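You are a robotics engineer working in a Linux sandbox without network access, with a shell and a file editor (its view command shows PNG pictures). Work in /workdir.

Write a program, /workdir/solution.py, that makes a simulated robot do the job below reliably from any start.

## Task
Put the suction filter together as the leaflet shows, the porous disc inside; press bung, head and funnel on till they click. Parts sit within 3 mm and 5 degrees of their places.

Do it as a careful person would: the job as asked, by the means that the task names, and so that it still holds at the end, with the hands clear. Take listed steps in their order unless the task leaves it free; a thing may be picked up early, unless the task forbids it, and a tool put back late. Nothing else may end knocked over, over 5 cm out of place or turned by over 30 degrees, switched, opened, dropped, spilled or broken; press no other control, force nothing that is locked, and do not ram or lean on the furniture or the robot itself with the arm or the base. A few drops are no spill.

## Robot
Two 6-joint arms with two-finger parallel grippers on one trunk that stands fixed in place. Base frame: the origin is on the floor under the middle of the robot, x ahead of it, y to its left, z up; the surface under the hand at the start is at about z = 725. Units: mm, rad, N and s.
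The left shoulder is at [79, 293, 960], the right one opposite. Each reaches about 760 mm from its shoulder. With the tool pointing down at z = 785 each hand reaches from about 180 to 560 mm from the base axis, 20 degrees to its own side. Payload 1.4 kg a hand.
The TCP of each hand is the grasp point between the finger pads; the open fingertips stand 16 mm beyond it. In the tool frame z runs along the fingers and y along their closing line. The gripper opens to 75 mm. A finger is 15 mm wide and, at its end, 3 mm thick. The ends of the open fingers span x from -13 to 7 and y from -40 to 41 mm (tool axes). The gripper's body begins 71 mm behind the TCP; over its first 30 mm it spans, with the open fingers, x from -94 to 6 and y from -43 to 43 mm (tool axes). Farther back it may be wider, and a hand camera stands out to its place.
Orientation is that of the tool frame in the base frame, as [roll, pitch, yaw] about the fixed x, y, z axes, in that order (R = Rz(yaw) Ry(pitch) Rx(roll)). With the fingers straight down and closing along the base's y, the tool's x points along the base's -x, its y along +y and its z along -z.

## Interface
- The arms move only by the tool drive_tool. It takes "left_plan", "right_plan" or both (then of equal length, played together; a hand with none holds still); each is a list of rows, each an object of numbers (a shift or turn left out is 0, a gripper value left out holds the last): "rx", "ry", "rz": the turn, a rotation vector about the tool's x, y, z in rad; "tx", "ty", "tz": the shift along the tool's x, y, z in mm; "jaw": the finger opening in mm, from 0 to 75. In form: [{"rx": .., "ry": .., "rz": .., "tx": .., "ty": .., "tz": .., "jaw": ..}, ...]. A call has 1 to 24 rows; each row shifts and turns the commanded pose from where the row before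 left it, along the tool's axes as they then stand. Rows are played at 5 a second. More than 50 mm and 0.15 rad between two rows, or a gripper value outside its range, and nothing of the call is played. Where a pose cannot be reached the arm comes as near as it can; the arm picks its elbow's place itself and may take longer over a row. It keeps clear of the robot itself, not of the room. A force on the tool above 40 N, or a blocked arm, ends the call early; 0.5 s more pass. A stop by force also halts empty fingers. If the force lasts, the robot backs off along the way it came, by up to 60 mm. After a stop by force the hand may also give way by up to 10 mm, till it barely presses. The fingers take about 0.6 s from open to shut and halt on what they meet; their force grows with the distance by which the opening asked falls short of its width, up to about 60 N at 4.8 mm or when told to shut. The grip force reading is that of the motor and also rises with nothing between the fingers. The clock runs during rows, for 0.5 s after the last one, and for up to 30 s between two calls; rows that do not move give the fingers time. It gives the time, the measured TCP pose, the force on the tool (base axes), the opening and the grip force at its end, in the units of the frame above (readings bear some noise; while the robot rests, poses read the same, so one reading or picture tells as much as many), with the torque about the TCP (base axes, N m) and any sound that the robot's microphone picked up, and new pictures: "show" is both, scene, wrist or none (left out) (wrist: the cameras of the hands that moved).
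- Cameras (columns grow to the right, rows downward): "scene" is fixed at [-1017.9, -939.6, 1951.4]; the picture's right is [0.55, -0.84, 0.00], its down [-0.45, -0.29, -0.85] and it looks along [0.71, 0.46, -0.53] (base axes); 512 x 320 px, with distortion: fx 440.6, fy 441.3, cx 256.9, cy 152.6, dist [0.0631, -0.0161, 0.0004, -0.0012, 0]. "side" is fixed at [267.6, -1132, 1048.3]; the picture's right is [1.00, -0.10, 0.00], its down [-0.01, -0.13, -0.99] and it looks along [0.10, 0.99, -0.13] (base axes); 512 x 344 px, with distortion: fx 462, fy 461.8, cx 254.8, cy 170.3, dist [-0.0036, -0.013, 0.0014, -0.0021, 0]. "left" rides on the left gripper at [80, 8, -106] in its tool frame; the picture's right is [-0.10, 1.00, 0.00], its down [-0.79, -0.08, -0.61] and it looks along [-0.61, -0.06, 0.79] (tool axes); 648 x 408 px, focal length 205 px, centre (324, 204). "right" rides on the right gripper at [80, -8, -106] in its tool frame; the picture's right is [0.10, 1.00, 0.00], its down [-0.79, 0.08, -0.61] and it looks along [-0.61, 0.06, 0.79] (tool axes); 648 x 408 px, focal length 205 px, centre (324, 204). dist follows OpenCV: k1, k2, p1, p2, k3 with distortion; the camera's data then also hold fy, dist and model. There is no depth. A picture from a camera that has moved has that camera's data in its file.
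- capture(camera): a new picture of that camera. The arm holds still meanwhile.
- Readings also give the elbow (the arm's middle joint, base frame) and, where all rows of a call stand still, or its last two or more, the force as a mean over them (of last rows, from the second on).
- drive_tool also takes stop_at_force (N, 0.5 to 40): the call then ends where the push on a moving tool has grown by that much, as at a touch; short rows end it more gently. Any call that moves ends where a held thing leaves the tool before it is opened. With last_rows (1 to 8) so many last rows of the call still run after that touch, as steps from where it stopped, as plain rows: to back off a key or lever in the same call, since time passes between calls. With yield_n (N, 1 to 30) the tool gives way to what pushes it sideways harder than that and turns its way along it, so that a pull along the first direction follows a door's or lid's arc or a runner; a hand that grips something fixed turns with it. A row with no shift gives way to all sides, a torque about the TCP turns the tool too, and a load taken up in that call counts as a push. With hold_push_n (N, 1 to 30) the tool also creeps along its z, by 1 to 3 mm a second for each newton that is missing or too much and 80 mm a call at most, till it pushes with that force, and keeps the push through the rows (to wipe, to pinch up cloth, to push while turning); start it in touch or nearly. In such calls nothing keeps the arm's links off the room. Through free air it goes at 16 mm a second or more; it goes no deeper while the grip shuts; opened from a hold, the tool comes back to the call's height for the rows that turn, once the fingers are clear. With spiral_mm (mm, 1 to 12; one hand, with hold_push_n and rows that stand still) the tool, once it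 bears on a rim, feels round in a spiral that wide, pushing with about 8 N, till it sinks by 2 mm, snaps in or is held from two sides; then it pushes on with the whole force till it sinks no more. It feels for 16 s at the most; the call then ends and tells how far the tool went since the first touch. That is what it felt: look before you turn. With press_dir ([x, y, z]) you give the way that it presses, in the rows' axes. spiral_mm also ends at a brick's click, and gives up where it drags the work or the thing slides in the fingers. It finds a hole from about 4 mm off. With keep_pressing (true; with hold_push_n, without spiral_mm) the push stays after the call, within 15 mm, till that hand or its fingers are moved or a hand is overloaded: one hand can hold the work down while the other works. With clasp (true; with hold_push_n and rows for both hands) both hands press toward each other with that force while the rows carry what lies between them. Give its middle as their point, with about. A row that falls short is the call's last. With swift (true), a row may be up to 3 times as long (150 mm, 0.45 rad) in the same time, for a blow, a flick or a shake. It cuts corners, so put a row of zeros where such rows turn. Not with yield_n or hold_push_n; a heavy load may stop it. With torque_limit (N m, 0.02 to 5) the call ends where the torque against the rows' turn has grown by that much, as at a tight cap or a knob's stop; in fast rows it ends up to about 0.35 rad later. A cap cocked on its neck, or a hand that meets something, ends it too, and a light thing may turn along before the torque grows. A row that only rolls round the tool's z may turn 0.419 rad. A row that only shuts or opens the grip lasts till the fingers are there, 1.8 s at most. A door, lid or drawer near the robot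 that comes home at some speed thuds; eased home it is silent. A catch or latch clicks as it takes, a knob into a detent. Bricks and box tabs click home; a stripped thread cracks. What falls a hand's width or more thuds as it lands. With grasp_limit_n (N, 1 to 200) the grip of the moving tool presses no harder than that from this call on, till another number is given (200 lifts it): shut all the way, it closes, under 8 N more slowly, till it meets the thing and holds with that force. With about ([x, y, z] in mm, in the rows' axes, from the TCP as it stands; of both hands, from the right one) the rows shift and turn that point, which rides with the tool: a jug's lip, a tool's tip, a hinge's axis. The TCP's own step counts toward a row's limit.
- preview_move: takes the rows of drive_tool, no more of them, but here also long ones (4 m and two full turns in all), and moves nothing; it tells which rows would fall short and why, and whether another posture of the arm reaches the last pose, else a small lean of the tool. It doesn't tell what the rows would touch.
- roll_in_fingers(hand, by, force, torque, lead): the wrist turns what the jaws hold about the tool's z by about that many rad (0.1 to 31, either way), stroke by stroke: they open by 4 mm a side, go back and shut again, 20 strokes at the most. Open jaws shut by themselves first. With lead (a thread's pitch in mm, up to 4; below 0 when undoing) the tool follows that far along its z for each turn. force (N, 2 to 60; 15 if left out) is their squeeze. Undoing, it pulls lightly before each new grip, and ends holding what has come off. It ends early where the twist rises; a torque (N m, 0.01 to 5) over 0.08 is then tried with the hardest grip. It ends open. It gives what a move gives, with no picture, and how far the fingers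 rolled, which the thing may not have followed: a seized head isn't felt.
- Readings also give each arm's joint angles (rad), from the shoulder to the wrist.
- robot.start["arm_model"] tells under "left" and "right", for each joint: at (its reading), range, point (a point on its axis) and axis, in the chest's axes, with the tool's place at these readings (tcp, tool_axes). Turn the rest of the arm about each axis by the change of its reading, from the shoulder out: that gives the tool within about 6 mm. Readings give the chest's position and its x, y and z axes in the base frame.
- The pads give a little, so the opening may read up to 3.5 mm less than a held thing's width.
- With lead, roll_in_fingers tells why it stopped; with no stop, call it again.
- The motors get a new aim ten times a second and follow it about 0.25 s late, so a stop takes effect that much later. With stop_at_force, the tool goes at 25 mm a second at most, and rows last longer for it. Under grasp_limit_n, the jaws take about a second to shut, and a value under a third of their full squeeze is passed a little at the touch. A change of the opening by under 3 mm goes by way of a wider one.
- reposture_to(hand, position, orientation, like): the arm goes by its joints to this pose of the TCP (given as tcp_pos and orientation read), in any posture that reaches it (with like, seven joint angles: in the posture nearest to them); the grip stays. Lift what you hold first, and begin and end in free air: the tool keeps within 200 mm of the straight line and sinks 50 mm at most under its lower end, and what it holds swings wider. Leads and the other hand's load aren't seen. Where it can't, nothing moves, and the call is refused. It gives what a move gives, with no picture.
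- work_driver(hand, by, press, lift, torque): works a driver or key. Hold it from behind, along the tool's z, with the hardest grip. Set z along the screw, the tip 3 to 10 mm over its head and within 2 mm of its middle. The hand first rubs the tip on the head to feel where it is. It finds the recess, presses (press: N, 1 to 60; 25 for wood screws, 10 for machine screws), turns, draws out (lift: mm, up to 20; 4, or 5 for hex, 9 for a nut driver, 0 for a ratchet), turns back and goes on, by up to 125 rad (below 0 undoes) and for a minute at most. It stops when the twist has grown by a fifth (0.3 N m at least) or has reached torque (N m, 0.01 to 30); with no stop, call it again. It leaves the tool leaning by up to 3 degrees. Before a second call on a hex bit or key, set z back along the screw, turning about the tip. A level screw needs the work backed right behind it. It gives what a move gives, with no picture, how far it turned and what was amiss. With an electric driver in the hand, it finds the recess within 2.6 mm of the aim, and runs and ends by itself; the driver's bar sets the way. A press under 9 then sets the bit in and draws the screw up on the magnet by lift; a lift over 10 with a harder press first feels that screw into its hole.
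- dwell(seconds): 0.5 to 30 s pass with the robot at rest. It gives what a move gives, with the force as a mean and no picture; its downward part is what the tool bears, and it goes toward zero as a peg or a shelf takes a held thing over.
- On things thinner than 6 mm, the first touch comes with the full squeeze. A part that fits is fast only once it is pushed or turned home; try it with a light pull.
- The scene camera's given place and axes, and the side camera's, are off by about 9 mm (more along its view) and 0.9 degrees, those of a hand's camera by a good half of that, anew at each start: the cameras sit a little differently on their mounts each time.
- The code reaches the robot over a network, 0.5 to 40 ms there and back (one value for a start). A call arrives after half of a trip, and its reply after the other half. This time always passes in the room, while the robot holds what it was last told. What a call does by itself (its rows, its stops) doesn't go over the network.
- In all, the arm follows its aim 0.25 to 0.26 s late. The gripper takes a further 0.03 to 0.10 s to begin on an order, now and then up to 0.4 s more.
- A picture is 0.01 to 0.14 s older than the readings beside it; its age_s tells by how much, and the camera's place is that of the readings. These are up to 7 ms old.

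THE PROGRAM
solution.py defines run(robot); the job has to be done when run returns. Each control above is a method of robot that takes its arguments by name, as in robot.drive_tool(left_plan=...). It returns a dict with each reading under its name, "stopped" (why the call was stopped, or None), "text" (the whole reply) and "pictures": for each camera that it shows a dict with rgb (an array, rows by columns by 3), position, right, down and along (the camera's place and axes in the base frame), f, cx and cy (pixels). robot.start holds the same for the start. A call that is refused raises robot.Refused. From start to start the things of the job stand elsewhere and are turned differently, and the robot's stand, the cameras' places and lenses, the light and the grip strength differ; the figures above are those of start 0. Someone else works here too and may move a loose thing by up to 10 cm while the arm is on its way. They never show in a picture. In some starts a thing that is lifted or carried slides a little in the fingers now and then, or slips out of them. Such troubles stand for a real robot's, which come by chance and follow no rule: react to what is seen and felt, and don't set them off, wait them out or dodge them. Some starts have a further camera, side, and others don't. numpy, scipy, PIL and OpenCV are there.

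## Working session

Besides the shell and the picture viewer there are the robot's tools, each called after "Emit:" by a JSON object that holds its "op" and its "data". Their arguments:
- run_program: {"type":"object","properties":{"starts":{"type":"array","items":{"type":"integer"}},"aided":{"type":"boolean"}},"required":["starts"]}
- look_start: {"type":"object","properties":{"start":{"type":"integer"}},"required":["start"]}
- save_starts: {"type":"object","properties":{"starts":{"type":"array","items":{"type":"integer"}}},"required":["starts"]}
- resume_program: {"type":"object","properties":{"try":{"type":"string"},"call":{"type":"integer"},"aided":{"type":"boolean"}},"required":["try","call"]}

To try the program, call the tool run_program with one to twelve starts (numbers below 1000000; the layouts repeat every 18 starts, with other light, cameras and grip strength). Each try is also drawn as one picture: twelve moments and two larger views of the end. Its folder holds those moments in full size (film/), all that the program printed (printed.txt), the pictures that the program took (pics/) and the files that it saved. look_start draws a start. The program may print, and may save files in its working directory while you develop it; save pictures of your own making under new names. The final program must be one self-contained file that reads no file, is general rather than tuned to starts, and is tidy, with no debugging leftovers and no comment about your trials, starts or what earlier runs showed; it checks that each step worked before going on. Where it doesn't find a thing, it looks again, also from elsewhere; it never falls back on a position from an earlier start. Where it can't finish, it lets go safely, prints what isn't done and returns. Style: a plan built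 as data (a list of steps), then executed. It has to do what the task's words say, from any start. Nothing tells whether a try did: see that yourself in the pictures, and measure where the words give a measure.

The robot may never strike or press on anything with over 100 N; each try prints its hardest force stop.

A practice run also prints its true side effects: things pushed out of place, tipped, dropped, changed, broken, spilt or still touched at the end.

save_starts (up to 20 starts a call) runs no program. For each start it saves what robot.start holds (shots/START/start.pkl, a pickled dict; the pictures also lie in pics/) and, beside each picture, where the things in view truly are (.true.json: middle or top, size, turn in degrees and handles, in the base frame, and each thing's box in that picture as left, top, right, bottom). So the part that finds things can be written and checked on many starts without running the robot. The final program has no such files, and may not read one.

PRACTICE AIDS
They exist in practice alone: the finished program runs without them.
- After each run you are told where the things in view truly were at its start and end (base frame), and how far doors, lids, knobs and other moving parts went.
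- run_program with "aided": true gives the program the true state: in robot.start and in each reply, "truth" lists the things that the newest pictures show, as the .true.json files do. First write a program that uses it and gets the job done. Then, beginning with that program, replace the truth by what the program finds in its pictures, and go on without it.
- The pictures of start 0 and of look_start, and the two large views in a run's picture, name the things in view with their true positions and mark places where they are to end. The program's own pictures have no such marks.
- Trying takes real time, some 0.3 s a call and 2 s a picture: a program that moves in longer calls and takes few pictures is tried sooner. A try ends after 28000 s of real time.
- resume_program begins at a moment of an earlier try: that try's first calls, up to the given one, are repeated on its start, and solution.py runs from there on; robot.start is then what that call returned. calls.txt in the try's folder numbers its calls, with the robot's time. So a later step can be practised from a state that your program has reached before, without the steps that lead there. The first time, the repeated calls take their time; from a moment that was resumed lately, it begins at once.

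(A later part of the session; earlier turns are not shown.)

```bash
cd /workdir && cat src/d_arm.py src/e_bench.py
```

```text
# -------------------------------------------------------------------------------------------------- arms

STILL = {"tx": 0.0}
ROW_KEYS = ("rx", "ry", "rz", "tx", "ty", "tz")

OVER_ALL = 115.0
HOVER = 45.0


def hand_bulk(jaw, side):
    """Balls (x, y, z, radius) in tool axes that stand for the hand; far from the fingertips they have a margin."""
    balls = []
    for z in (16, 10, 3, -4, -12, -22, -32, -42, -52, -62):
        far, thickness = np.interp(z, [-62, -41, 16], [-90, -55, -7.3]), np.interp(z, [-52, -12, 16], [25, 7.5, 3])
        balls += [(x, sign * (jaw / 2 + y), z, 0.08 * (16 - z)) for sign in (-1, 1) for y in (0, thickness)
                  for x in np.linspace(5.3, far, 2 + int(-far / 20))]
    balls += [(x, y, -88, 25) for x in (-78, -44, -10) for y in (-30, 0, 30)]
    balls += [(-44, 0, -130, 42), (-44, 0, -170, 45), (90, 9 * side, -120, 22), (92, 9 * side, -150, 18),
              (45, 5 * side, -150, 25)]
    return np.array(balls, float)


def camera_pose(picture):
    axes = np.array([picture["right"], picture["down"], picture["along"]]).T
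    return frame(turn(rotvec_of(axes)), picture["position"])


def rows_through(poses, pace):
    """Rows that lead evenly through the poses, with at most pace mm, or a like turn, in each."""
    poses = np.array(poses)
    legs = change_between(poses[:-1], poses[1:])
    marks = np.r_[0, np.cumsum(np.maximum(norm(legs[:, 3:]), 280 * norm(legs[:, :3])) + 1e-6)]
    places = np.interp(np.linspace(0, marks[-1], int(np.ceil(marks[-1] / pace)) + 1), marks, np.arange(len(marks)))
    leg = np.minimum(places.astype(int), len(legs) - 1)
    stops = nudged(poses[leg], legs[leg] * (places - leg)[:, None])
    steps = change_between(frame(), inverse(stops[:-1]) @ stops[1:])
    return [dict(zip(ROW_KEYS, step.tolist())) for step in steps]


class Arm:
    """Moves one hand, and looks through its camera, in the board's frame."""

    def __init__(self, robot, name):
        self.robot, self.name = robot, name
        self.side = 1 if name == "left" else -1
        self.chain = Chain(robot.start["arm_model"][name], robot.start["chest position"])
        self.calibration = Calibration(self.chain)
        self.note(robot.start)
        self.mount = self.nominal_mount = inverse(self.read) @ camera_pose(robot.start["pictures"][name])
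        self.trim = frame()
        self.held = self.hold = None

    def note(self, reply):
        self.reply = reply
        axes = Rotation.from_euler("xyz", reply[f"{self.name}_orientation"]).as_matrix()
        self.read = frame(axes, reply[f"{self.name}_tcp_pos"])
        self.jaw = reply[f"{self.name}_grip_width"]
        self.force = np.array(reply.get(f"{self.name}_mean force", reply[f"{self.name}_wrist_force"]))

    @property
    def pose(self):
        return self.calibration.true_pose(self.read) @ self.trim

    def bulk(self, tools, joints, jaw):
        """Centres and radii of balls that stand for the hand, wrist and forearm at these tool poses and joints."""
        hand, (_, _, elbow, wrist, motor, _) = hand_bulk(jaw, self.side), self.chain.points
        links = self.chain.links(joints)
        stand = tools @ inverse(links[5] @ self.chain.tool)
        centres = [carry(tools, hand[:, :3]), carry(stand @ links[2], np.linspace(elbow, wrist, 5)[1:]),
                   carry(stand @ links[3], np.array([motor, motor + 30 * self.chain.axes[4]]))]
        return np.concatenate(centres, -2), np.r_[hand[:, 3], [45] * 6]

    def raised(self, pose, height, inward=0.0):
        """The tool pose lifted to at least that height and, by a share, toward the middle of the board;
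        where the arm can't reach that, the tool leans outward."""
        x, _, z = origin_of(pose)
        pose = shifted(pose, [-inward * x, 0, max(height - z, 0)])
        outward = unit((origin_of(pose) - carry(self.calibration.base, self.chain.points[:1])[0]) * [1, 1, 0])
        options = frame(turn(np.arange(0, 61, 3)[:, None] * DEG * np.cross(outward, UP)) @ axes_of(pose),
                        origin_of(pose))
        return options[np.argmax(self.chain.solve(self.calibration.read_pose(options))[1] > 0.05)]

    def play(self, rows, **options):
        """Plays rows; tells whether they ran to their end."""
        for first in range(0, len(rows), 24):
            self.note(self.robot.drive_tool(**{f"{self.name}_plan": rows[first:first + 24]}, **options))
            if self.reply["stopped"] or "out of reach" in self.reply["text"]:
                return False
        return True

    def reaches(self, reads):
        """Whether the robot says that it can go through these read poses."""
        rows = rows_through([self.read, *reads], 20)
        if len(rows) > 24:
            rows = rows_through([self.read, *reads], 20 * len(rows) / 23.5)
        return "fall short" not in self.robot.preview_move(**{f"{self.name}_plan": rows})["text"]

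    def travel(self, reads, pace=35):
        if not self.play(rows_through([self.read, *reads], pace)):
            raise Setback(f"the {self.name} arm was stopped: {self.reply['stopped'] or 'out of reach'}")

    def read_for(self, pose):
        return self.calibration.read_pose(pose @ inverse(self.trim))

    def approach(self, pose, pace=10):
        """Goes straight to a pose near by, and makes up for what the soft joints fall short."""
        goal = self.read_for(pose)
        if self.chain.solve(goal)[1] < 0.01:
            raise Setback(f"the {self.name} arm does not reach far enough")
        for _ in range(3):
            miss = change_between(self.read, goal)
            debug("   miss", miss[:3] / DEG, miss[3:])
            if norm(miss[:3]) < 0.8 * DEG and norm(miss[3:]) < 0.6:
                break
            self.travel([goal], pace)

    def snapshot(self):
        """The view that came with the last reply, its camera placed as the robot reads it."""
        picture = self.reply["pictures"][self.name]
        read = frame(axes_of(camera_pose(picture) @ inverse(self.nominal_mount)), origin_of(self.read))
        view = View(picture, read, self.jaw, self.side)
        view.camera = read @ self.nominal_mount
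        return view

    def learn(self, view):
        """Places a view's camera by the board's outline, and improves the calibration with it."""
        view.set_mount(self.mount)
        view.sighting = sight_board(view, *self.calibration.predict(view.read, self.mount))
        if view.sighting:
            self.calibration.learn(view.read, self.mount, view.sighting)
        self.place(view)
        return view

    def place(self, view):
        view.camera = blend_sighting(self.calibration.true_pose(view.read) @ self.mount, Calibration.JITTER,
                                     view.sighting)

    def look(self):
        self.play([STILL] * 2, show="wrist")
        view = self.learn(self.snapshot())
        self.trim = inverse(self.calibration.true_pose(self.read)) @ view.tool
        return view
# ------------------------------------------------------------------------------------------------- bench

LEAFLET_FRONT = 160.0
LEAFLET_SLOPE = 0.45
SHELF = (np.array([0.0, 0.0, 845.0]), np.array([157.0, 600.0, 45.0]))

# Tool poses for looking over the table: x in the base frame, y outward from the board's middle, z, and the
# heading (toward the middle) and lean in degrees.
LOOKOUTS = ((320, 280, 940, 5, 0), (340, 90, 950, 15, 12), (420, 200, 930, 20, 15), (270, 150, 940, 50, -5),
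            (380, 350, 930, 60, 5), (300, 200, 950, -35, 5))
REST = (260, 400, 980)


class Bench:
    """The arms, and what is known of the things before them."""

    def __init__(self, robot):
        self.arms = [Arm(robot, "left"), Arm(robot, "right")]
        self.board = frame(origin=(450, 0, TABLE_Z))
        self.poses = {FOOT: frame(origin=FOOT_AT)}
        self.fitted = [FOOT]
        self.views = []
        self.failed_tools = []

    def things(self, *without):
        return FIXTURES + [(part.shape, pose) for part, pose in self.poses.items() if part not in without]

    def seat_of(self, part):
        return self.poses[part.base] @ frame(origin=part.seat * UP)

    def distance(self, points, *without):
        """How far points are from the table, the things on it, the robot's shelf and the room round the board."""
        front = max(LEAFLET_FRONT, *(part.shape.middle(pose)[0] + part.shape.radius + 3
                                     for part, pose in self.poses.items()))
        x, y, z = np.moveaxis(points, -1, 0)
        gaps = np.min([z, box_distance(points, 0, np.r_[BOARD_HALF, BOARD_TOP]),
                       box_distance(points, FOOT_AT * [1, 1, 0], np.r_[FOOT_HALF, FOOT_TOP]),
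                       box_distance(carry(self.board, points), *SHELF),
                       np.maximum(0.9 * (front + LEAFLET_SLOPE * z - x), z - 275),
                       np.maximum(y + 400, z - 50)], 0)
        for shape, pose in self.things(*without):
            near = norm(points - shape.middle(pose)) < 125
            gaps[near] = np.minimum(gaps[near], shape.distance(pose, points[near]))
        return gaps

    def clearance(self, arm, tools, joints, jaw, *without):
        """How much room an arm, and what it holds, has in each of these poses."""
        points, radii = arm.bulk(tools, joints, jaw)
        return (self.distance(points, *without) - radii).min(-1)

    def route(self, arm, goal, floor):
        """Read poses that lead clear of everything to the goal, as low as may be but crossing above the floor."""
        best, best_room = None, -12.0
        jaw = arm.jaw
        for height in floor + np.arange(0, 261, 20):
            for inward in (0, 0.5):
                vias = [arm.pose, arm.raised(arm.pose, height, inward), arm.raised(goal, height, inward), goal]
                corners, slack = arm.chain.solve(arm.calibration.read_pose(np.array(vias)))
                if slack[1:].min() < 0.02:
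                    continue
                joints = np.vstack([np.linspace(start, end, 2 + int(abs(end - start).max() / 0.03))
                                    for start, end in zip(corners, corners[1:])])
                reads = arm.chain.forward(joints)
                tools = arm.calibration.true_pose(reads)
                room = self.clearance(arm, tools, joints, jaw, arm.held)
                if arm.held:
                    load = carry(tools @ arm.hold, arm.held.shape.rims[::5])
                    room = np.minimum(room, self.distance(load, arm.held).min(-1))
                wanted = np.min([room[end] - 2 + 0.15 * norm(origin_of(tools) - origin_of(tools[end]))
                                 for end in (0, -1)], 0)
                spare = (room - np.minimum(wanted, 20)).min()
                if spare >= 0 and arm.reaches(reads):
                    debug("route", arm.name, height, inward, room.min().round(1), len(reads))
                    return reads
                if best_room < spare < 0 and room.min() > min(room[0], room[-1], 7) - 2:
                    best, best_room = reads, spare
        debug("tight route", arm.name, best_room)
        if best is None or not arm.reaches(best):
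            raise Setback(f"the {arm.name} arm has no clear way")
        return best

    def go(self, arm, goal, floor=0.0):
        """Takes an arm to a tool pose, having sent the other one out of its way."""
        for other in self.arms:
            if other is not arm:
                self.park(other)
        arm.travel(self.route(arm, goal, floor), pace=22 if arm.held else 35)

    def park(self, arm):
        rest = inverse(self.board) @ frame(pointing_down(0, 5 * DEG), np.multiply(REST, [1, arm.side, 1]))
        if norm(origin_of(arm.pose) - origin_of(rest)) > 40:
            arm.travel(self.route(arm, rest, OVER_ALL))

    def lookouts(self):
        for x, y, z, heading, lean in LOOKOUTS:
            for arm in self.arms:
                place = (x, origin_of(self.board)[1] + arm.side * y, z)
                pose = inverse(self.board) @ frame(pointing_down(-arm.side * heading * DEG, lean * DEG), place)
                yield arm, arm.raised(pose, 0)

    def look(self, arm):
        """Takes a view, and forgets the loose parts that it shows to be gone from their places."""
        view = arm.look()
        for part in PARTS:
            if part in self.poses and part not in self.fitted and not arm.held and self.is_gone(part, view):
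                print(f"The {part.name} is no longer where it was.")
                self.forget(part)
        self.views = self.views[-9:] + [view]
        return view

    def is_gone(self, part, view):
        pose = self.poses[part]
        if norm(origin_of(pose) - origin_of(view.camera)) > 420 or not view.shows(part.shape.middle(pose)):
            return False
        shifts = np.mgrid[-3:4:3, -3:4:3, 0:1].reshape(3, -1).T
        found, possible = Outline(view, part.shape, pose, self.things(part)).support(shifts, 2.0)
        debug("  check", part.name, round(found.max() / max(possible, 0.01), 2), round(possible, 2))
        return possible > 0.4 and found.max() < 0.3 * possible

    def forget(self, part):
        self.poses.pop(part, None)
        self.views = []

    def recognise(self):
        """Looks for the missing parts in the recent views; gives the places of the doubtful finds."""
        doubts = []
        for part in PARTS:
            if part not in self.poses and self.views:
                pose, score = detect(part, self.views, self.things())
                debug("detected", part.name, round(score, 2))
                if score > SURE:
                    self.poses[part] = pose
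                    debug_truth("found", part, pose)
                elif score > DOUBTFUL:
                    doubts.append(part.shape.middle(pose))
        return doubts

    def look_at(self, place):
        """Looks down at a place from close by, with the nearer arm."""
        waists = carry(inverse(self.board), np.array([arm.chain.points[0] for arm in self.arms]))
        nearer = norm(waists - place).argmin()
        arm, outward = self.arms[nearer], unit((place - waists[nearer]) * [1, 1, 0])
        distance = norm((place - waists[nearer])[:2])
        spot = place * [1, 1, 0] + outward * (np.clip(distance - 40, 230, 470) - distance)
        spot[2] = 230 if norm((spot - FOOT_AT)[:2]) < 170 and FUNNEL in self.fitted else 150
        self.go(arm, arm.raised(frame(pointing_down(np.arctan2(outward[1], outward[0]), 0), spot), 0), OVER_ALL)
        self.look(arm)

    def find_all(self, needed):
        """Looks round till the places of all parts are known, or at least that of the needed one."""
        lookouts, visited = self.lookouts(), []
        while True:
            doubts = [place for place in self.recognise() if all(norm(place - other) > 40 for other in visited)]
            if all(part in self.poses for part in PARTS):
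                return
            try:
                if doubts and len(visited) < 6:
                    visited.append(doubts[0])
                    self.look_at(doubts[0])
                else:
                    arm, pose = next(lookouts)
                    self.go(arm, pose, OVER_ALL)
                    self.look(arm)
            except Setback as setback:
                print(f"Looking from elsewhere, as {setback}.")
            except StopIteration:
                if needed in self.poses:
                    return
                raise Setback(f"the {needed.name} is nowhere to be seen") from None
```

```bash
cd /workdir && cat src/f_grasps.py src/g_steps.py dev/harness.py dev/build.py dev/off.py dev/base.py dev/sh.py dev/tr.py dev/trk.py
```

```text
# ------------------------------------------------------------------------------------------------ grasps

PAD = np.array([-1.5, 0.0, 10.0])
FINGERTIP = np.array([[5.3, 0.0, 16.0], [-7.3, 0.0, 15.0]])
SPINS = frame(turn(np.arange(0, 360, 10)[:, None] * DEG * UP))
REGRASP_COST = 7.0


@dataclass
class Move:
    """A part is taken by this arm, in this tool pose, and put down in this pose, or fitted if there is none."""
    arm: Arm
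    tool: np.ndarray
    width: float
    jaw: float
    stop: np.ndarray = None


def lifted(tools, height):
    """Tool poses moved up as steeply as the open fingers can slide past a thing between them."""
    closing = tools[..., :3, 1]
    return shifted(tools, height * unit(UP - closing * closing[..., 2:]))


def grasps_of(part):
    """Tool poses in the part's frame, the widths held, and how ill each suits the fitting of the part."""
    grasps = []
    for rank, (radius, tip) in enumerate(part.grips):
        for lean in range(-30, 61, 5):
            axes = pointing_down(0, lean * DEG)
            height = tip - ((FINGERTIP - PAD) @ axes[2]).min()
            cost = 1.5 * rank + ((lean - 15) / (10 if part.clicks else 20)) ** 2
            grasps.append((frame(axes, height * UP - axes @ PAD), 2 * radius, cost))
    radius, height = part.waist
    for axes in pointing_down(0, np.arange(-180, 180, 7.5) * DEG):
        grasps.append((frame(axes, height * UP - axes @ PAD), 2 * radius, np.inf))
    return [np.array(column) for column in zip(*grasps)]


def stances(bench, arm, part, pose, grasps, jaws, rise=HOVER):
    """For each grasp of the part in that pose: the cost, and the tool pose, of the best way round its axis."""
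    tools = pose @ SPINS[:, None] @ grasps
    steepness = angle_between(axis_of(tools), -UP)
    costs = np.where((steepness < 68 * DEG) & (abs(tools[..., 2, 1]) < 0.45), steepness ** 2, np.inf)
    for height in (rise, 0, 14):
        live = np.nonzero(np.isfinite(costs))
        if not len(live[0]):
            break
        poses = lifted(tools[live], height)
        joints, slack = arm.chain.solve(arm.calibration.read_pose(poses))
        room = np.zeros(len(poses))
        for jaw in np.unique(jaws):
            chosen = (slack > 0.07) & (jaws[live[1]] == jaw)
            if chosen.any():
                room[chosen] = bench.clearance(arm, poses[chosen], joints[chosen], jaw, part)
        strain = 0.05 / np.maximum(slack, 0.07) + 0.1 * joints[:, 5] ** 2
        costs[live] += np.where(room > 2.5, strain + 8 / np.maximum(room, 2.5), np.inf)
    for failed_arm, failed in bench.failed_tools:
        miss = change_between(failed, tools)
        costs += 3.0 * (failed_arm is arm) * (norm(miss[..., :3]) < 12 * DEG) * (norm(miss[..., 3:]) < 25)
    return costs.min(0), tools[costs.argmin(0), np.arange(len(grasps))]


def seat_stances(bench, arm, part, grasps, jaws):
    above = shifted(bench.seat_of(part), 6 * UP)
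    return stances(bench, arm, part, above, grasps, jaws, rise=max(part.entry + 12, 25))


def stops_for(bench, part):
    """Poses in which the part may be put down, on level ground with room around it."""
    spots = SEARCH_GRID[::3, ::3].reshape(-1, 3)
    around = spots[:, None] + 32 * tilted(90, 8)
    spots = spots[np.ptp(ground_height(around), axis=1) == 0]
    room = np.min([shape.distance(pose, spots + 25 * UP) for shape, pose in bench.things(part)], 0)
    room = np.minimum(room, box_distance(spots[:, :2], FOOT_AT[:2], FOOT_HALF) + 15)
    merit = np.minimum(room, 90) - norm((carry(bench.board, spots) - [370, 0, 0]) * [0.35, 0.15, 0])
    merit[room < 55] = -np.inf
    stops = []
    for _ in range(3):
        spot = spots[merit.argmax()]
        stops += [part.shape.resting(spot, axis) for tilt in (0,) + part.rests if tilt <= 90
                  for axis in tilted(tilt, 6)]
        merit[norm(spots - spot) < 130] = -np.inf
    return stops


def choose_move(bench, part):
    """The best way to take the part, and where to put it down if it can't be fitted as it is then held."""
    grasps, widths, unfitness = grasps_of(part)
    for play in (18, 8):
        jaws = np.minimum(widths + play, WIDE_OPEN)
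        taking, tools = map(np.array, zip(*(stances(bench, arm, part, bench.poses[part], grasps, jaws)
                                            for arm in bench.arms)))
        fitting = unfitness + [seat_stances(bench, arm, part, grasps, jaws)[0] for arm in bench.arms]
        stops, onward = [None], fitting[None]
        if (taking + fitting).min() > taking.min() + fitting.min() + REGRASP_COST:
            stops += stops_for(bench, part)
            handling = np.array([[stances(bench, arm, part, stop, grasps, jaws)[0] + 1 - stop[2, 2]
                                  for arm in bench.arms] for stop in stops[1:]]) / 2
            for _ in range(3):
                lying = (handling + onward.min(0)).min((1, 2), keepdims=True)
                onward = np.vstack([fitting[None], handling + lying + REGRASP_COST])
        total = taking + onward.min(0)
        side, grasp = np.unravel_index(total.argmin(), total.shape)
        debug("move", part.name, side, "lean", np.round(np.arctan2(grasps[grasp, 0, 2], -grasps[grasp, 2, 2]) / DEG), "grasp", grasp, "costs", taking[side, grasp].round(1), fitting[side, grasp].round(1), total.min().round(1), "direct", (taking + fitting).min(1))
        if np.isfinite(total.min()):
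            return Move(bench.arms[side], tools[side, grasp], widths[grasp], jaws[grasp],
                        stops[onward[:, side, grasp].argmin()])
    raise Setback(f"no hand can get at the {part.name}")
# ------------------------------------------------------------------------------------------------- steps

ATTEMPTS = 10


def survey(bench):
    """Finds the board, calibrates both hands on it and finds the parts."""
    views = {arm: [arm.snapshot()] for arm in bench.arms}
    board = find_board([view for taken in views.values() for view in taken])
    for number, (x, y, z, heading, lean) in enumerate(LOOKOUTS):
        if number >= 2 and board is not None:
            break
        for arm in bench.arms:
            place = (x, arm.side * y + (0 if board is None else origin_of(board)[1]), z)
            for other in bench.arms:
                if other is not arm:
                    other.travel([frame(pointing_down(0, 5 * DEG), np.multiply(REST, [1, other.side, 1]))])
            arm.travel([arm.raised(frame(pointing_down(-arm.side * heading * DEG, lean * DEG), place), 0)])
            arm.play([{"jaw": WIDE_OPEN}] * 2, show="wrist")
            views[arm].append(arm.snapshot())
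        board = find_board([view for taken in views.values() for view in taken[-2:]])
    if board is None:
        raise Setback("the board is nowhere to be seen")

    bench.board = board
    for arm, taken in views.items():
        arm.mount = fit_mount(taken, arm.nominal_mount)
        arm.calibration.base = inverse(board)
        for view in reversed(taken):
            arm.learn(view)
        if not arm.calibration.sightings:
            raise Setback(f"the {arm.name} camera can't make out the board's outline")
        for view in taken:
            arm.place(view)
            debug(arm.name, view.sighting is not None, change_between(arm.calibration.true_pose(view.read), view.tool) / np.r_[[DEG] * 3, 1, 1, 1])
        bench.views += taken
    bench.find_all(BUNG)


def refit(bench, part, views):
    """Measures anew where a loose part lies; one that stands on level ground is known to be upright."""
    others = bench.things(part)
    pose = fit_shape(part.shape, bench.poses[part], views, others, shift=(5, 5, 1), tilt=6 * DEG, reach=4)
    upright = part.shape.resting(part.shape.middle(pose), UP)
    if angle_between(axis_of(pose), UP) < 5 * DEG and abs(origin_of(pose - upright)[2]) < 3:
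        pose = fit_shape(part.shape, upright, views, others, shift=(3, 3, 0.1), tilt=0.05 * DEG, reach=2)
    score = support(part.shape, pose, views[-1:], others)[0]
    debug_truth(f"refit {score:.2f}", part, pose)
    debug_draw("refit", views[-1], [(part.shape, pose)])
    if score < DOUBTFUL:
        bench.forget(part)
        raise Setback(f"the {part.name} is not where it was")
    moved, bench.poses[part] = pose @ inverse(bench.poses[part]), pose
    return moved


def follow_held(bench, arm):
    """Looks, and measures how the part sits in the fingers."""
    part, view = arm.held, bench.look(arm)
    in_hand = copy(view)
    in_hand.camera = arm.mount
    hold = fit_shape(part.shape, arm.hold, [in_hand], shift=(1.5, 1.5, 1.5), tilt=5 * DEG, reach=4)
    score = support(part.shape, hold, [in_hand])[0]
    debug("held", round(score, 2), change_between(arm.hold, hold) / np.r_[[DEG] * 3, 1, 1, 1], arm.jaw)
    if score < DOUBTFUL or arm.jaw < 10:
        arm.held = None
        bench.forget(part)
        raise Setback(f"the {part.name} is no longer in the fingers")
    arm.hold = hold
    debug_truth("held", part, arm.pose @ hold)
    return view


def take(bench, part, move):
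    arm, tool = move.arm, move.tool
    bench.go(arm, arm.raised(lifted(tool, HOVER), OVER_ALL), OVER_ALL)
    views = [bench.look(arm)]
    if len(bench.poses) <= len(PARTS):
        raise Setback("something has been moved")
    tool = refit(bench, part, views) @ tool
    arm.play([{"jaw": move.jaw}])
    bench.go(arm, lifted(tool, HOVER))
    for height in (10, 0):
        arm.approach(lifted(tool, height))
        views.append(bench.look(arm))
        if len(bench.poses) <= len(PARTS):
            raise Setback("something has been moved")
        tool = refit(bench, part, views[-2:]) @ tool
    arm.approach(tool)
    arm.play([{"jaw": 0.0}], grasp_limit_n=50 if part.clicks else 25)
    debug("gripped", arm.jaw, move.width, arm.reply[arm.name + "_grip_force"])
    if abs(arm.jaw - move.width + 2) > 5:
        raise Setback(f"the fingers did not close on the {part.name}")
    arm.held, arm.hold = part, inverse(arm.pose) @ bench.poses.pop(part)
    arm.travel([arm.read_for(lifted(tool, 20))], pace=8)
    follow_held(bench, arm)


def tool_for(arm, pose):
    """The tool pose, turned least from the present one, that brings the held part to that pose."""
    now = arm.pose @ arm.hold
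    return frame(swing(axis_of(now), axis_of(pose)) @ axes_of(now), origin_of(pose)) @ inverse(arm.hold)


def bring(bench, arm, pose, low, high, jaw):
    """Carries the held part to that height over a pose, the way round in which it can best be lowered."""
    (cost,), (tool,) = stances(bench, arm, arm.held, shifted(pose, low * UP), inverse(arm.hold)[None],
                               np.array([jaw]), high - low)
    if not np.isfinite(cost):
        raise Setback(f"the {arm.held.name} can't be put there as it is held")
    bench.go(arm, shifted(tool, (high - low) * UP))


def let_go(bench, arm, jaw):
    part = arm.held
    bench.poses[part], arm.held = arm.pose @ arm.hold, None
    arm.play([{"jaw": min(arm.jaw + 7, jaw)}, {"jaw": jaw}])
    bench.go(arm, arm.raised(lifted(arm.pose, HOVER), 0))


def set_down(bench, arm, stop, jaw):
    bring(bench, arm, stop, 3, 20, jaw)
    follow_held(bench, arm)
    arm.approach(tool_for(arm, shifted(stop, 4 * UP)))
    arm.travel([arm.read_for(tool_for(arm, shifted(stop, -1 * UP)))], pace=2)
    let_go(bench, arm, jaw)


def insert(bench, arm, jaw):
    part = arm.held
    bring(bench, arm, bench.seat_of(part), 6, part.entry + 18, jaw)
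    for gap in (8, 3, 1):
        view = follow_held(bench, arm)
        others = bench.things(part.base) + [(part.shape, arm.pose @ arm.hold)]
        bench.poses[part.base] = fit_shape(part.base.shape, bench.poses[part.base], [view], others,
                                           shift=(0.7, 0.7, 0.1), tilt=0.05 * DEG, reach=2.5)
        debug_truth("base", part.base, bench.poses[part.base])
        debug_draw("insert", view, [(part.shape, arm.pose @ arm.hold), (part.base.shape, bench.poses[part.base])])
        arm.approach(tool_for(arm, shifted(bench.seat_of(part), (part.entry + gap) * UP)), pace=5)
    seat = bench.seat_of(part)
    home = tool_for(arm, seat)
    aim = arm.read
    for height in np.r_[np.linspace(part.entry, 0, 2 + part.entry // 6)[1:], np.arange(-2, -17 if part.clicks else -3, -2)]:
        goal = arm.read_for(shifted(home, height * UP))
        arm.play(rows_through([aim, goal], 2) + [STILL] * 2)
        aim = goal
        now = arm.pose @ arm.hold
        debug("press", height, origin_of(now) - origin_of(seat), axis_of(now)[:2] / DEG, arm.force, arm.reply[arm.name + "_ft_torque"])
        if "click" in arm.reply["text"] or arm.reply["stopped"] or arm.force[2] > 30:
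            break
    debug(arm.reply["text"])
    arm.play(rows_through([aim, arm.read], 4))
    debug("eased", arm.force)
    let_go(bench, arm, jaw)
    view = bench.look(arm)
    pose = fit_shape(part.shape, seat, [view], bench.things(part), shift=3, tilt=5 * DEG, reach=4)
    debug_truth("placed", part, pose)
    debug("off seat", origin_of(pose) - origin_of(seat))
    debug_draw("placed", view, [(part.shape, pose), (part.base.shape, bench.poses[part.base])])
    bench.poses[part] = seat
    bench.fitted.append(part)


def fit(bench, part):
    for _ in range(ATTEMPTS):
        try:
            bench.find_all(part)
            move = choose_move(bench, part)
            take(bench, part, move)
            if move.stop is None:
                insert(bench, move.arm, move.jaw)
                return
            set_down(bench, move.arm, move.stop, move.jaw)
        except Setback as setback:
            print(f"Trying again, as {setback}.")
            if any(arm.held for arm in bench.arms):
                raise
            for arm in bench.arms:
                arm.play([{"jaw": WIDE_OPEN}])
    raise Setback(f"the {part.name} could not be fitted")


def run(robot):
    bench = Bench(robot)
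    survey(bench)
    for part in (BUNG, HEAD, DISC, FUNNEL, LID):
        fit(bench, part)
    for arm in bench.arms:
        bench.park(arm)
import sys, pickle, time, traceback, builtins
np.set_printoptions(suppress=True, linewidth=220, precision=2)
LOG = {'f': None, 'n': 0, 't': 0, 'rec': None, 'pic': 0}
def debug(*a):
    builtins.print(f"[{LOG['n']} {LOG['t']:.0f}s]", *a, file=LOG['f'] or sys.stdout, flush=True)
def print(*a):
    builtins.print(*a)
    if LOG['f']: debug('PRINT', *a)
def debug_draw(tag, v, items):
    im = cv2.resize(np.clip(v.rgb, 0, 255).astype(np.uint8), None, fx=2, fy=2, interpolation=cv2.INTER_CUBIC)
    for k, (sh, p) in enumerate(items):
        o = Outline(v, sh, p, [x for j, x in enumerate(items) if j != k])
        for q in o.pixels * 2 + .5: cv2.circle(im, tuple((q * 16).round().astype(int)), 10, [(0, 255, 0), (255, 0, 255), (0, 255, 255)][min(k, 2)], -1, cv2.LINE_AA, 4)
    cv2.imwrite(f"d{LOG['n']:03d}_{tag}.jpg", np.ascontiguousarray(im[::-1, ::-1, ::-1]))
TN = {'bung': 'rubber bung', 'head': 'filter head', 'disc': 'porous disc', 'funnel': 'filter funnel', 'lid': 'funnel lid', 'foot': 'suction foot'}
def debug_truth(tag, part, pose):
    T = LOG['rec'].truth if LOG['rec'] else {}
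    s = ''
    if TN[part.name] in T and 'filter set board' in T:
        b = T['filter set board']['centre']; t = T[TN[part.name]]
        s = f"true {np.array(t['centre']) - [b[0], b[1], 725]} tilt {t.get('tilt')} @{t['n']}"
    debug(tag, part.name, part.shape.middle(pose), 'tilt', round(float(angle_between(axis_of(pose), UP) / DEG), 1), axis_of(pose)[:2] / DEG, s)
class Rec:
    def __init__(s, robot):
        s.r = robot; s.start = robot.start; s.Refused = robot.Refused; s.f = open('log.pkl', 'wb'); s.truth = {}; s.put('start', {}, s.start)
    def put(s, n, k, r):
        pickle.dump((n, k, r), s.f); s.f.flush(); LOG['t'] = r.get('time', LOG['t'])
        for t in r.get('truth') or []: s.truth[t['name']] = dict(t, n=LOG['n'])
        if r.get('stopped'): debug('STOPPED', r['stopped'])
        for l in r['text'].split('\n'):
            if any(w in l for w in ('sound', 'click', 'thud', 'microphone', 'out of reach', 'fall short')): debug('TEXT', l[:300])
    def __getattr__(s, n):
        def f(**k):
            r = getattr(s.r, n)(**k); LOG['n'] += 1; s.put(n, k, r); return r
        return f
def wrap(f):
    def g(robot):
        LOG['f'] = open('out.txt', 'w'); LOG['rec'] = Rec(robot); t = time.process_time()
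        try: f(LOG['rec'])
        except Exception:
            debug(traceback.format_exc()); raise
        finally: debug('cpu', time.process_time() - t)
    return g
"""build.py dev [tail.py] | final"""
import sys,glob,re
src='\n\n'.join(open(f).read() for f in sorted(glob.glob('/workdir/src/*.py')))
if sys.argv[1]=='final':
    src=''.join(l for l in src.splitlines(True) if not re.match(r'\s*debug\w*\(',l))
else:
    src+='\n\n'+open('/workdir/dev/harness.py').read()
    if len(sys.argv)>2: src+='\n\n'+open(sys.argv[2]).read()
    src+='\n\nrun = wrap(run)\n'
open('/workdir/solution.py','w').write(src)
compile(src,'solution.py','exec'); print(len(src.splitlines()),'lines')
import os; os.environ['OMP_NUM_THREADS']='1'; os.environ['OPENBLAS_NUM_THREADS']='1'
import glob,pickle,json,time,sys
from mont import *
from base import load
for f in sorted(glob.glob('/workdir/src/*.py')): exec(compile(open(f).read(),f,'exec'))
np.set_printoptions(suppress=True,linewidth=200,precision=2)
def rd(r,h): return frame(Rotation.from_euler('xyz',r[h+'_orientation']).as_matrix(),r[h+'_tcp_pos'])
def camof(p): return frame(turn(rotvec_of(np.array([p['right'],p['down'],p['along']]).T)),p['position'])
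def calibrate(L,nm=6,verbose=False):
    st=L[0][2]; V={'left':[],'right':[]}; nom={h:inverse(rd(st,h))@camof(st['pictures'][h]) for h in V}
    for i,(n,k,r) in enumerate(L):
        for h in V:
            if h in r['pictures'] and h+'_tcp_pos' in r:
                v=View(r['pictures'][h],frame(axes_of(camof(r['pictures'][h])@inverse(nom[h])),r[h+'_tcp_pos']),r[h+'_grip_width'],1 if h=='left' else -1); v.i=i; v.h=h; v.truth=r.get('truth'); V[h].append(v)
    for h in V: V[h][0].camera=V[h][0].read@nom[h]
    board=find_board([V[h][0] for h in V]); C={}
    for h in V:
        m=fit_mount(V[h][:nm],nom[h]); c=C[h]=Calibration(Chain(st['arm_model'][h],st['chest position'])); c.base=inverse(board)
        for v in V[h]:
            v.set_mount(m); g,cov=c.predict(v.read,m); v.sighting=sight_board(v,g,cov)
            if v.sighting: c.learn(v.read,m,v.sighting)
            v.first=g
        for v in V[h]:
            g=c.predict(v.read,m)[0]; v.camera=blend_sighting(g,c.JITTER,v.sighting)
            if verbose: print(h,v.i,v.sighting is not None,change_between(v.first,v.camera)/np.r_[[DEG]*3,1,1,1],change_between(g,v.camera)/np.r_[[DEG]*3,1,1,1])
    return V,C,board
def draw(v,items,size=300,half=50):
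    c=items[0][0].middle(items[0][1]); u=v.project(c); w=half*v.focal/max(40,dot(c-origin_of(v.camera),axis_of(v.camera))); s=size/2/w
    A=np.array([[-s,0,size/2+s*u[0]],[0,-s,size/2+s*u[1]]]); im=cv2.warpAffine(np.clip(v.rgb,0,255).astype(np.uint8),A,(size,size),flags=cv2.INTER_CUBIC)
    for k,(sh,p) in enumerate(items):
        o=Outline(v,sh,p,[x for j,x in enumerate(items) if j!=k])
        for q in o.pixels@A[:,:2].T+A[:,2]: cv2.circle(im,tuple((q*16).round().astype(int)),12,[(0,255,0),(255,0,255),(0,255,255)][min(k,2)],-1,cv2.LINE_AA,4)
    return im
NAMES={'bung':'rubber bung','head':'filter head','disc':'porous disc','funnel':'filter funnel','lid':'funnel lid','foot':'suction foot'}
def revive(v):
    w=View(dict(f=v.focal,cx=v.centre[0]+.5,cy=v.centre[1]+.5,rgb=v.raw),v.read,v.jaw,v.side); w.set_mount(v.mount); w.camera=v.camera; w.i=v.i; w.h=v.h; w.sighting=v.sighting
    return w
def tpos(T,name):
    b=T['filter set board']['centre']; return np.array(T[NAMES[name]]['centre'])-[b[0],b[1],725]
VERBOSE=[0]
def debug(*a):
    if VERBOSE[0]: print(*a)
def debug_draw(*a): pass
def debug_truth(*a): pass
def truth_of(L):
    T={}
    for n,k,r in L:
        for t in r.get('truth') or []: T.setdefault(t['name'],t)
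    return T
import numpy as np, pickle, os, sys, time
from scipy.spatial.transform import Rotation as Rot
DOWN=np.diag([-1.,1,-1])
def Rz(a): return Rot.from_euler('z',a,degrees=True).as_matrix()
def Ry(a): return Rot.from_euler('y',a,degrees=True).as_matrix()
def Rx(a): return Rot.from_euler('x',a,degrees=True).as_matrix()
def rv(w): return Rot.from_rotvec(w).as_matrix()
def lg(R): return Rot.from_matrix(R).as_rotvec()
def pose(r,h): return np.array(r[h+'_tcp_pos']),Rot.from_euler('xyz',r[h+'_orientation']).as_matrix()
J=[0,1,3,4,5,6]
class Kin:
    def __init__(s,start,h):
        m=start['arm_model'][h]; c=np.array(start['chest position'])
        s.at=np.array(m['at'])[J]; s.rng=np.array(m['range'])[J]; s.pt=np.array(m['point'])[J]+c
        s.ax=np.array(m['axis'])[J]; s.ax/=np.linalg.norm(s.ax,axis=1)[:,None]
        s.tcp=np.array(m['tcp'])+c; s.R=Rot.from_matrix(np.array(m['tool_axes']).T).as_matrix()
    def fk(s,q,jac=False):
        R=np.eye(3);t=np.zeros(3);A=[];P=[]
        for i in range(6):
            A.append(R@s.ax[i]);P.append(R@s.pt[i]+t)
            Ri=rv(s.ax[i]*(q[i]-s.at[i])); t=t+R@(s.pt[i]-Ri@s.pt[i]); R=R@Ri
        p=R@s.tcp+t
        if jac:
            A=np.array(A);P=np.array(P)
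            return p,R@s.R,np.vstack([np.cross(A,p-P).T,A.T]),P,A
        return p,R@s.R
    def ik(s,p,R,q=None):
        q=s.at.copy() if q is None else q.copy()
        for _ in range(60):
            a,B,Jm,_,_=s.fk(q,True)
            e=np.r_[p-a,200*lg(R@B.T)]; Jm=Jm.copy(); Jm[3:]*=200
            if np.linalg.norm(e)<.05: break
            d=np.linalg.solve(Jm.T@Jm+25*np.eye(6),Jm.T@e); d*=min(1,.4/np.abs(d).max())
            q=np.clip(q+d,s.rng[:,0]+.05,s.rng[:,1]-.05)
        return q,np.linalg.norm(e)
def rows(p0,R0,p1,R1,step=30,turn=.12,jaw=None):
    w=Rot.from_matrix(R0.T@R1).as_rotvec()
    n=max(1,int(np.ceil(max(np.linalg.norm(p1-p0)/step,np.linalg.norm(w)/turn))))
    out=[];R=R0
    for i in range(n):
        t=R.T@(p1-p0)/n
        out.append(dict(tx=t[0],ty=t[1],tz=t[2],rx=w[0]/n,ry=w[1]/n,rz=w[2]/n))
        if jaw is not None: out[-1]['jaw']=jaw
        R=R@Rot.from_rotvec(w/n).as_matrix()
    return out
class Rec:
    def __init__(s,robot): s.r=robot; s.start=robot.start; s.Refused=robot.Refused; s.f=open('log.pkl','wb'); s.put('start',{},s.start)
    def put(s,n,k,r): pickle.dump((n,k,r),s.f); s.f.flush()
    def __getattr__(s,n):
        def f(**k):
            r=getattr(s.r,n)(**k); s.put(n,k,r); return r
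        return f
def load(d):
    L=[];f=open(d+'/log.pkl','rb')
    while True:
        try: L.append(pickle.load(f))
        except EOFError: return L
class Bot:
    def __init__(s,robot):
        s.robot=Rec(robot); s.r=robot.start; s.cmd={h:pose(s.r,h) for h in ('left','right')}; s.k={h:Kin(s.r,h) for h in s.cmd}
    def go(s,h,p,R,show=False,still=2,**k):
        p=np.array(p,float)
        q,e=s.k[h].ik(p,R)
        if e>1: print('unreachable',h,p,q.round(2)); return False
        rs=rows(*s.cmd[h],p,R,**k)+[{'tx':0}]*still
        for i in range(0,len(rs),24):
            s.r=r=s.robot.drive_tool(**{h+'_plan':rs[i:i+24]},**({'show':'wrist'} if show and i+24>=len(rs) else {}))
        s.cmd[h]=(p,R)
        a,Q=pose(r,h)
        print(h,r['time'],p,(a-p).round(1),np.degrees(lg(Q@R.T)).round(2),np.degrees(np.array(r[h+'_joint angles'])[J]-q).round(2),r[h+'_wrist_force'],r['stopped'])
        return True
import sys,glob
from mont import *
fs=[f for a in sys.argv[3:] for f in sorted(glob.glob(a))]
mode=sys.argv[1]; ims=[]
for f in fs:
    im=cv2.imread(f)[...,::-1]
    if f.endswith('png') and im.shape[1]==648: im=cv2.resize(im[::-1,::-1],None,fx=2,fy=2,interpolation=cv2.INTER_CUBIC)
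    if mode=='c': im=im[280:680,448:848]
    elif mode=='f': im=cv2.resize(im,None,fx=.5,fy=.5,interpolation=cv2.INTER_AREA)
    im=np.ascontiguousarray(im); cv2.putText(im,f.split('start')[-1],(2,12),0,.45,(255,255,0),1); ims.append(im)
save('/workdir/v/a.png',sheet(ims,int(sys.argv[2])))
from off import *
L=load('../runs/'+sys.argv[1]); name=NAMES[sys.argv[2]]; b=truth_of(L)['filter set board']['centre']
for i,(n,k,r) in enumerate(L):
    for t in r.get('truth') or []:
        if t['name']==name and n!='preview_move' and int(sys.argv[3])<=i<=int(sys.argv[4]): print(i,n,list(r['pictures']),np.array(t['centre'])-[b[0],b[1],725],t['tilt'],t['foot_top_z'],r['left_grip_width'],r['right_grip_width'])
from off import *
L=load('../runs/'+sys.argv[1]); h=sys.argv[2]; st=L[0][2]; ch=Chain(st['arm_model'][h],st['chest position']); cmd=rd(st,h); pq=ch.solve(cmd)[0]
for i,(n,k,r) in enumerate(L):
    if n!='drive_tool' or h+'_plan' not in k: continue
    c0=cmd
    for row in k[h+'_plan']: cmd=cmd@nudged(frame(),np.array([row.get(a,0.) for a in ROW_KEYS]))
    q=ch.solve(cmd)[0]; qr=ch.solve(rd(r,h))[0]
    if int(sys.argv[3])<=i<=int(sys.argv[4]): print(i,len(k[h+'_plan']),'d',(origin_of(cmd)-origin_of(c0)).round(1),'e',(origin_of(rd(r,h))-origin_of(cmd)).round(1),'dq',((q-pq)/DEG).round(1),'eq',((qr-q)/DEG).round(2),np.round(r[h+'_wrist_force']))
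    pq=q
```

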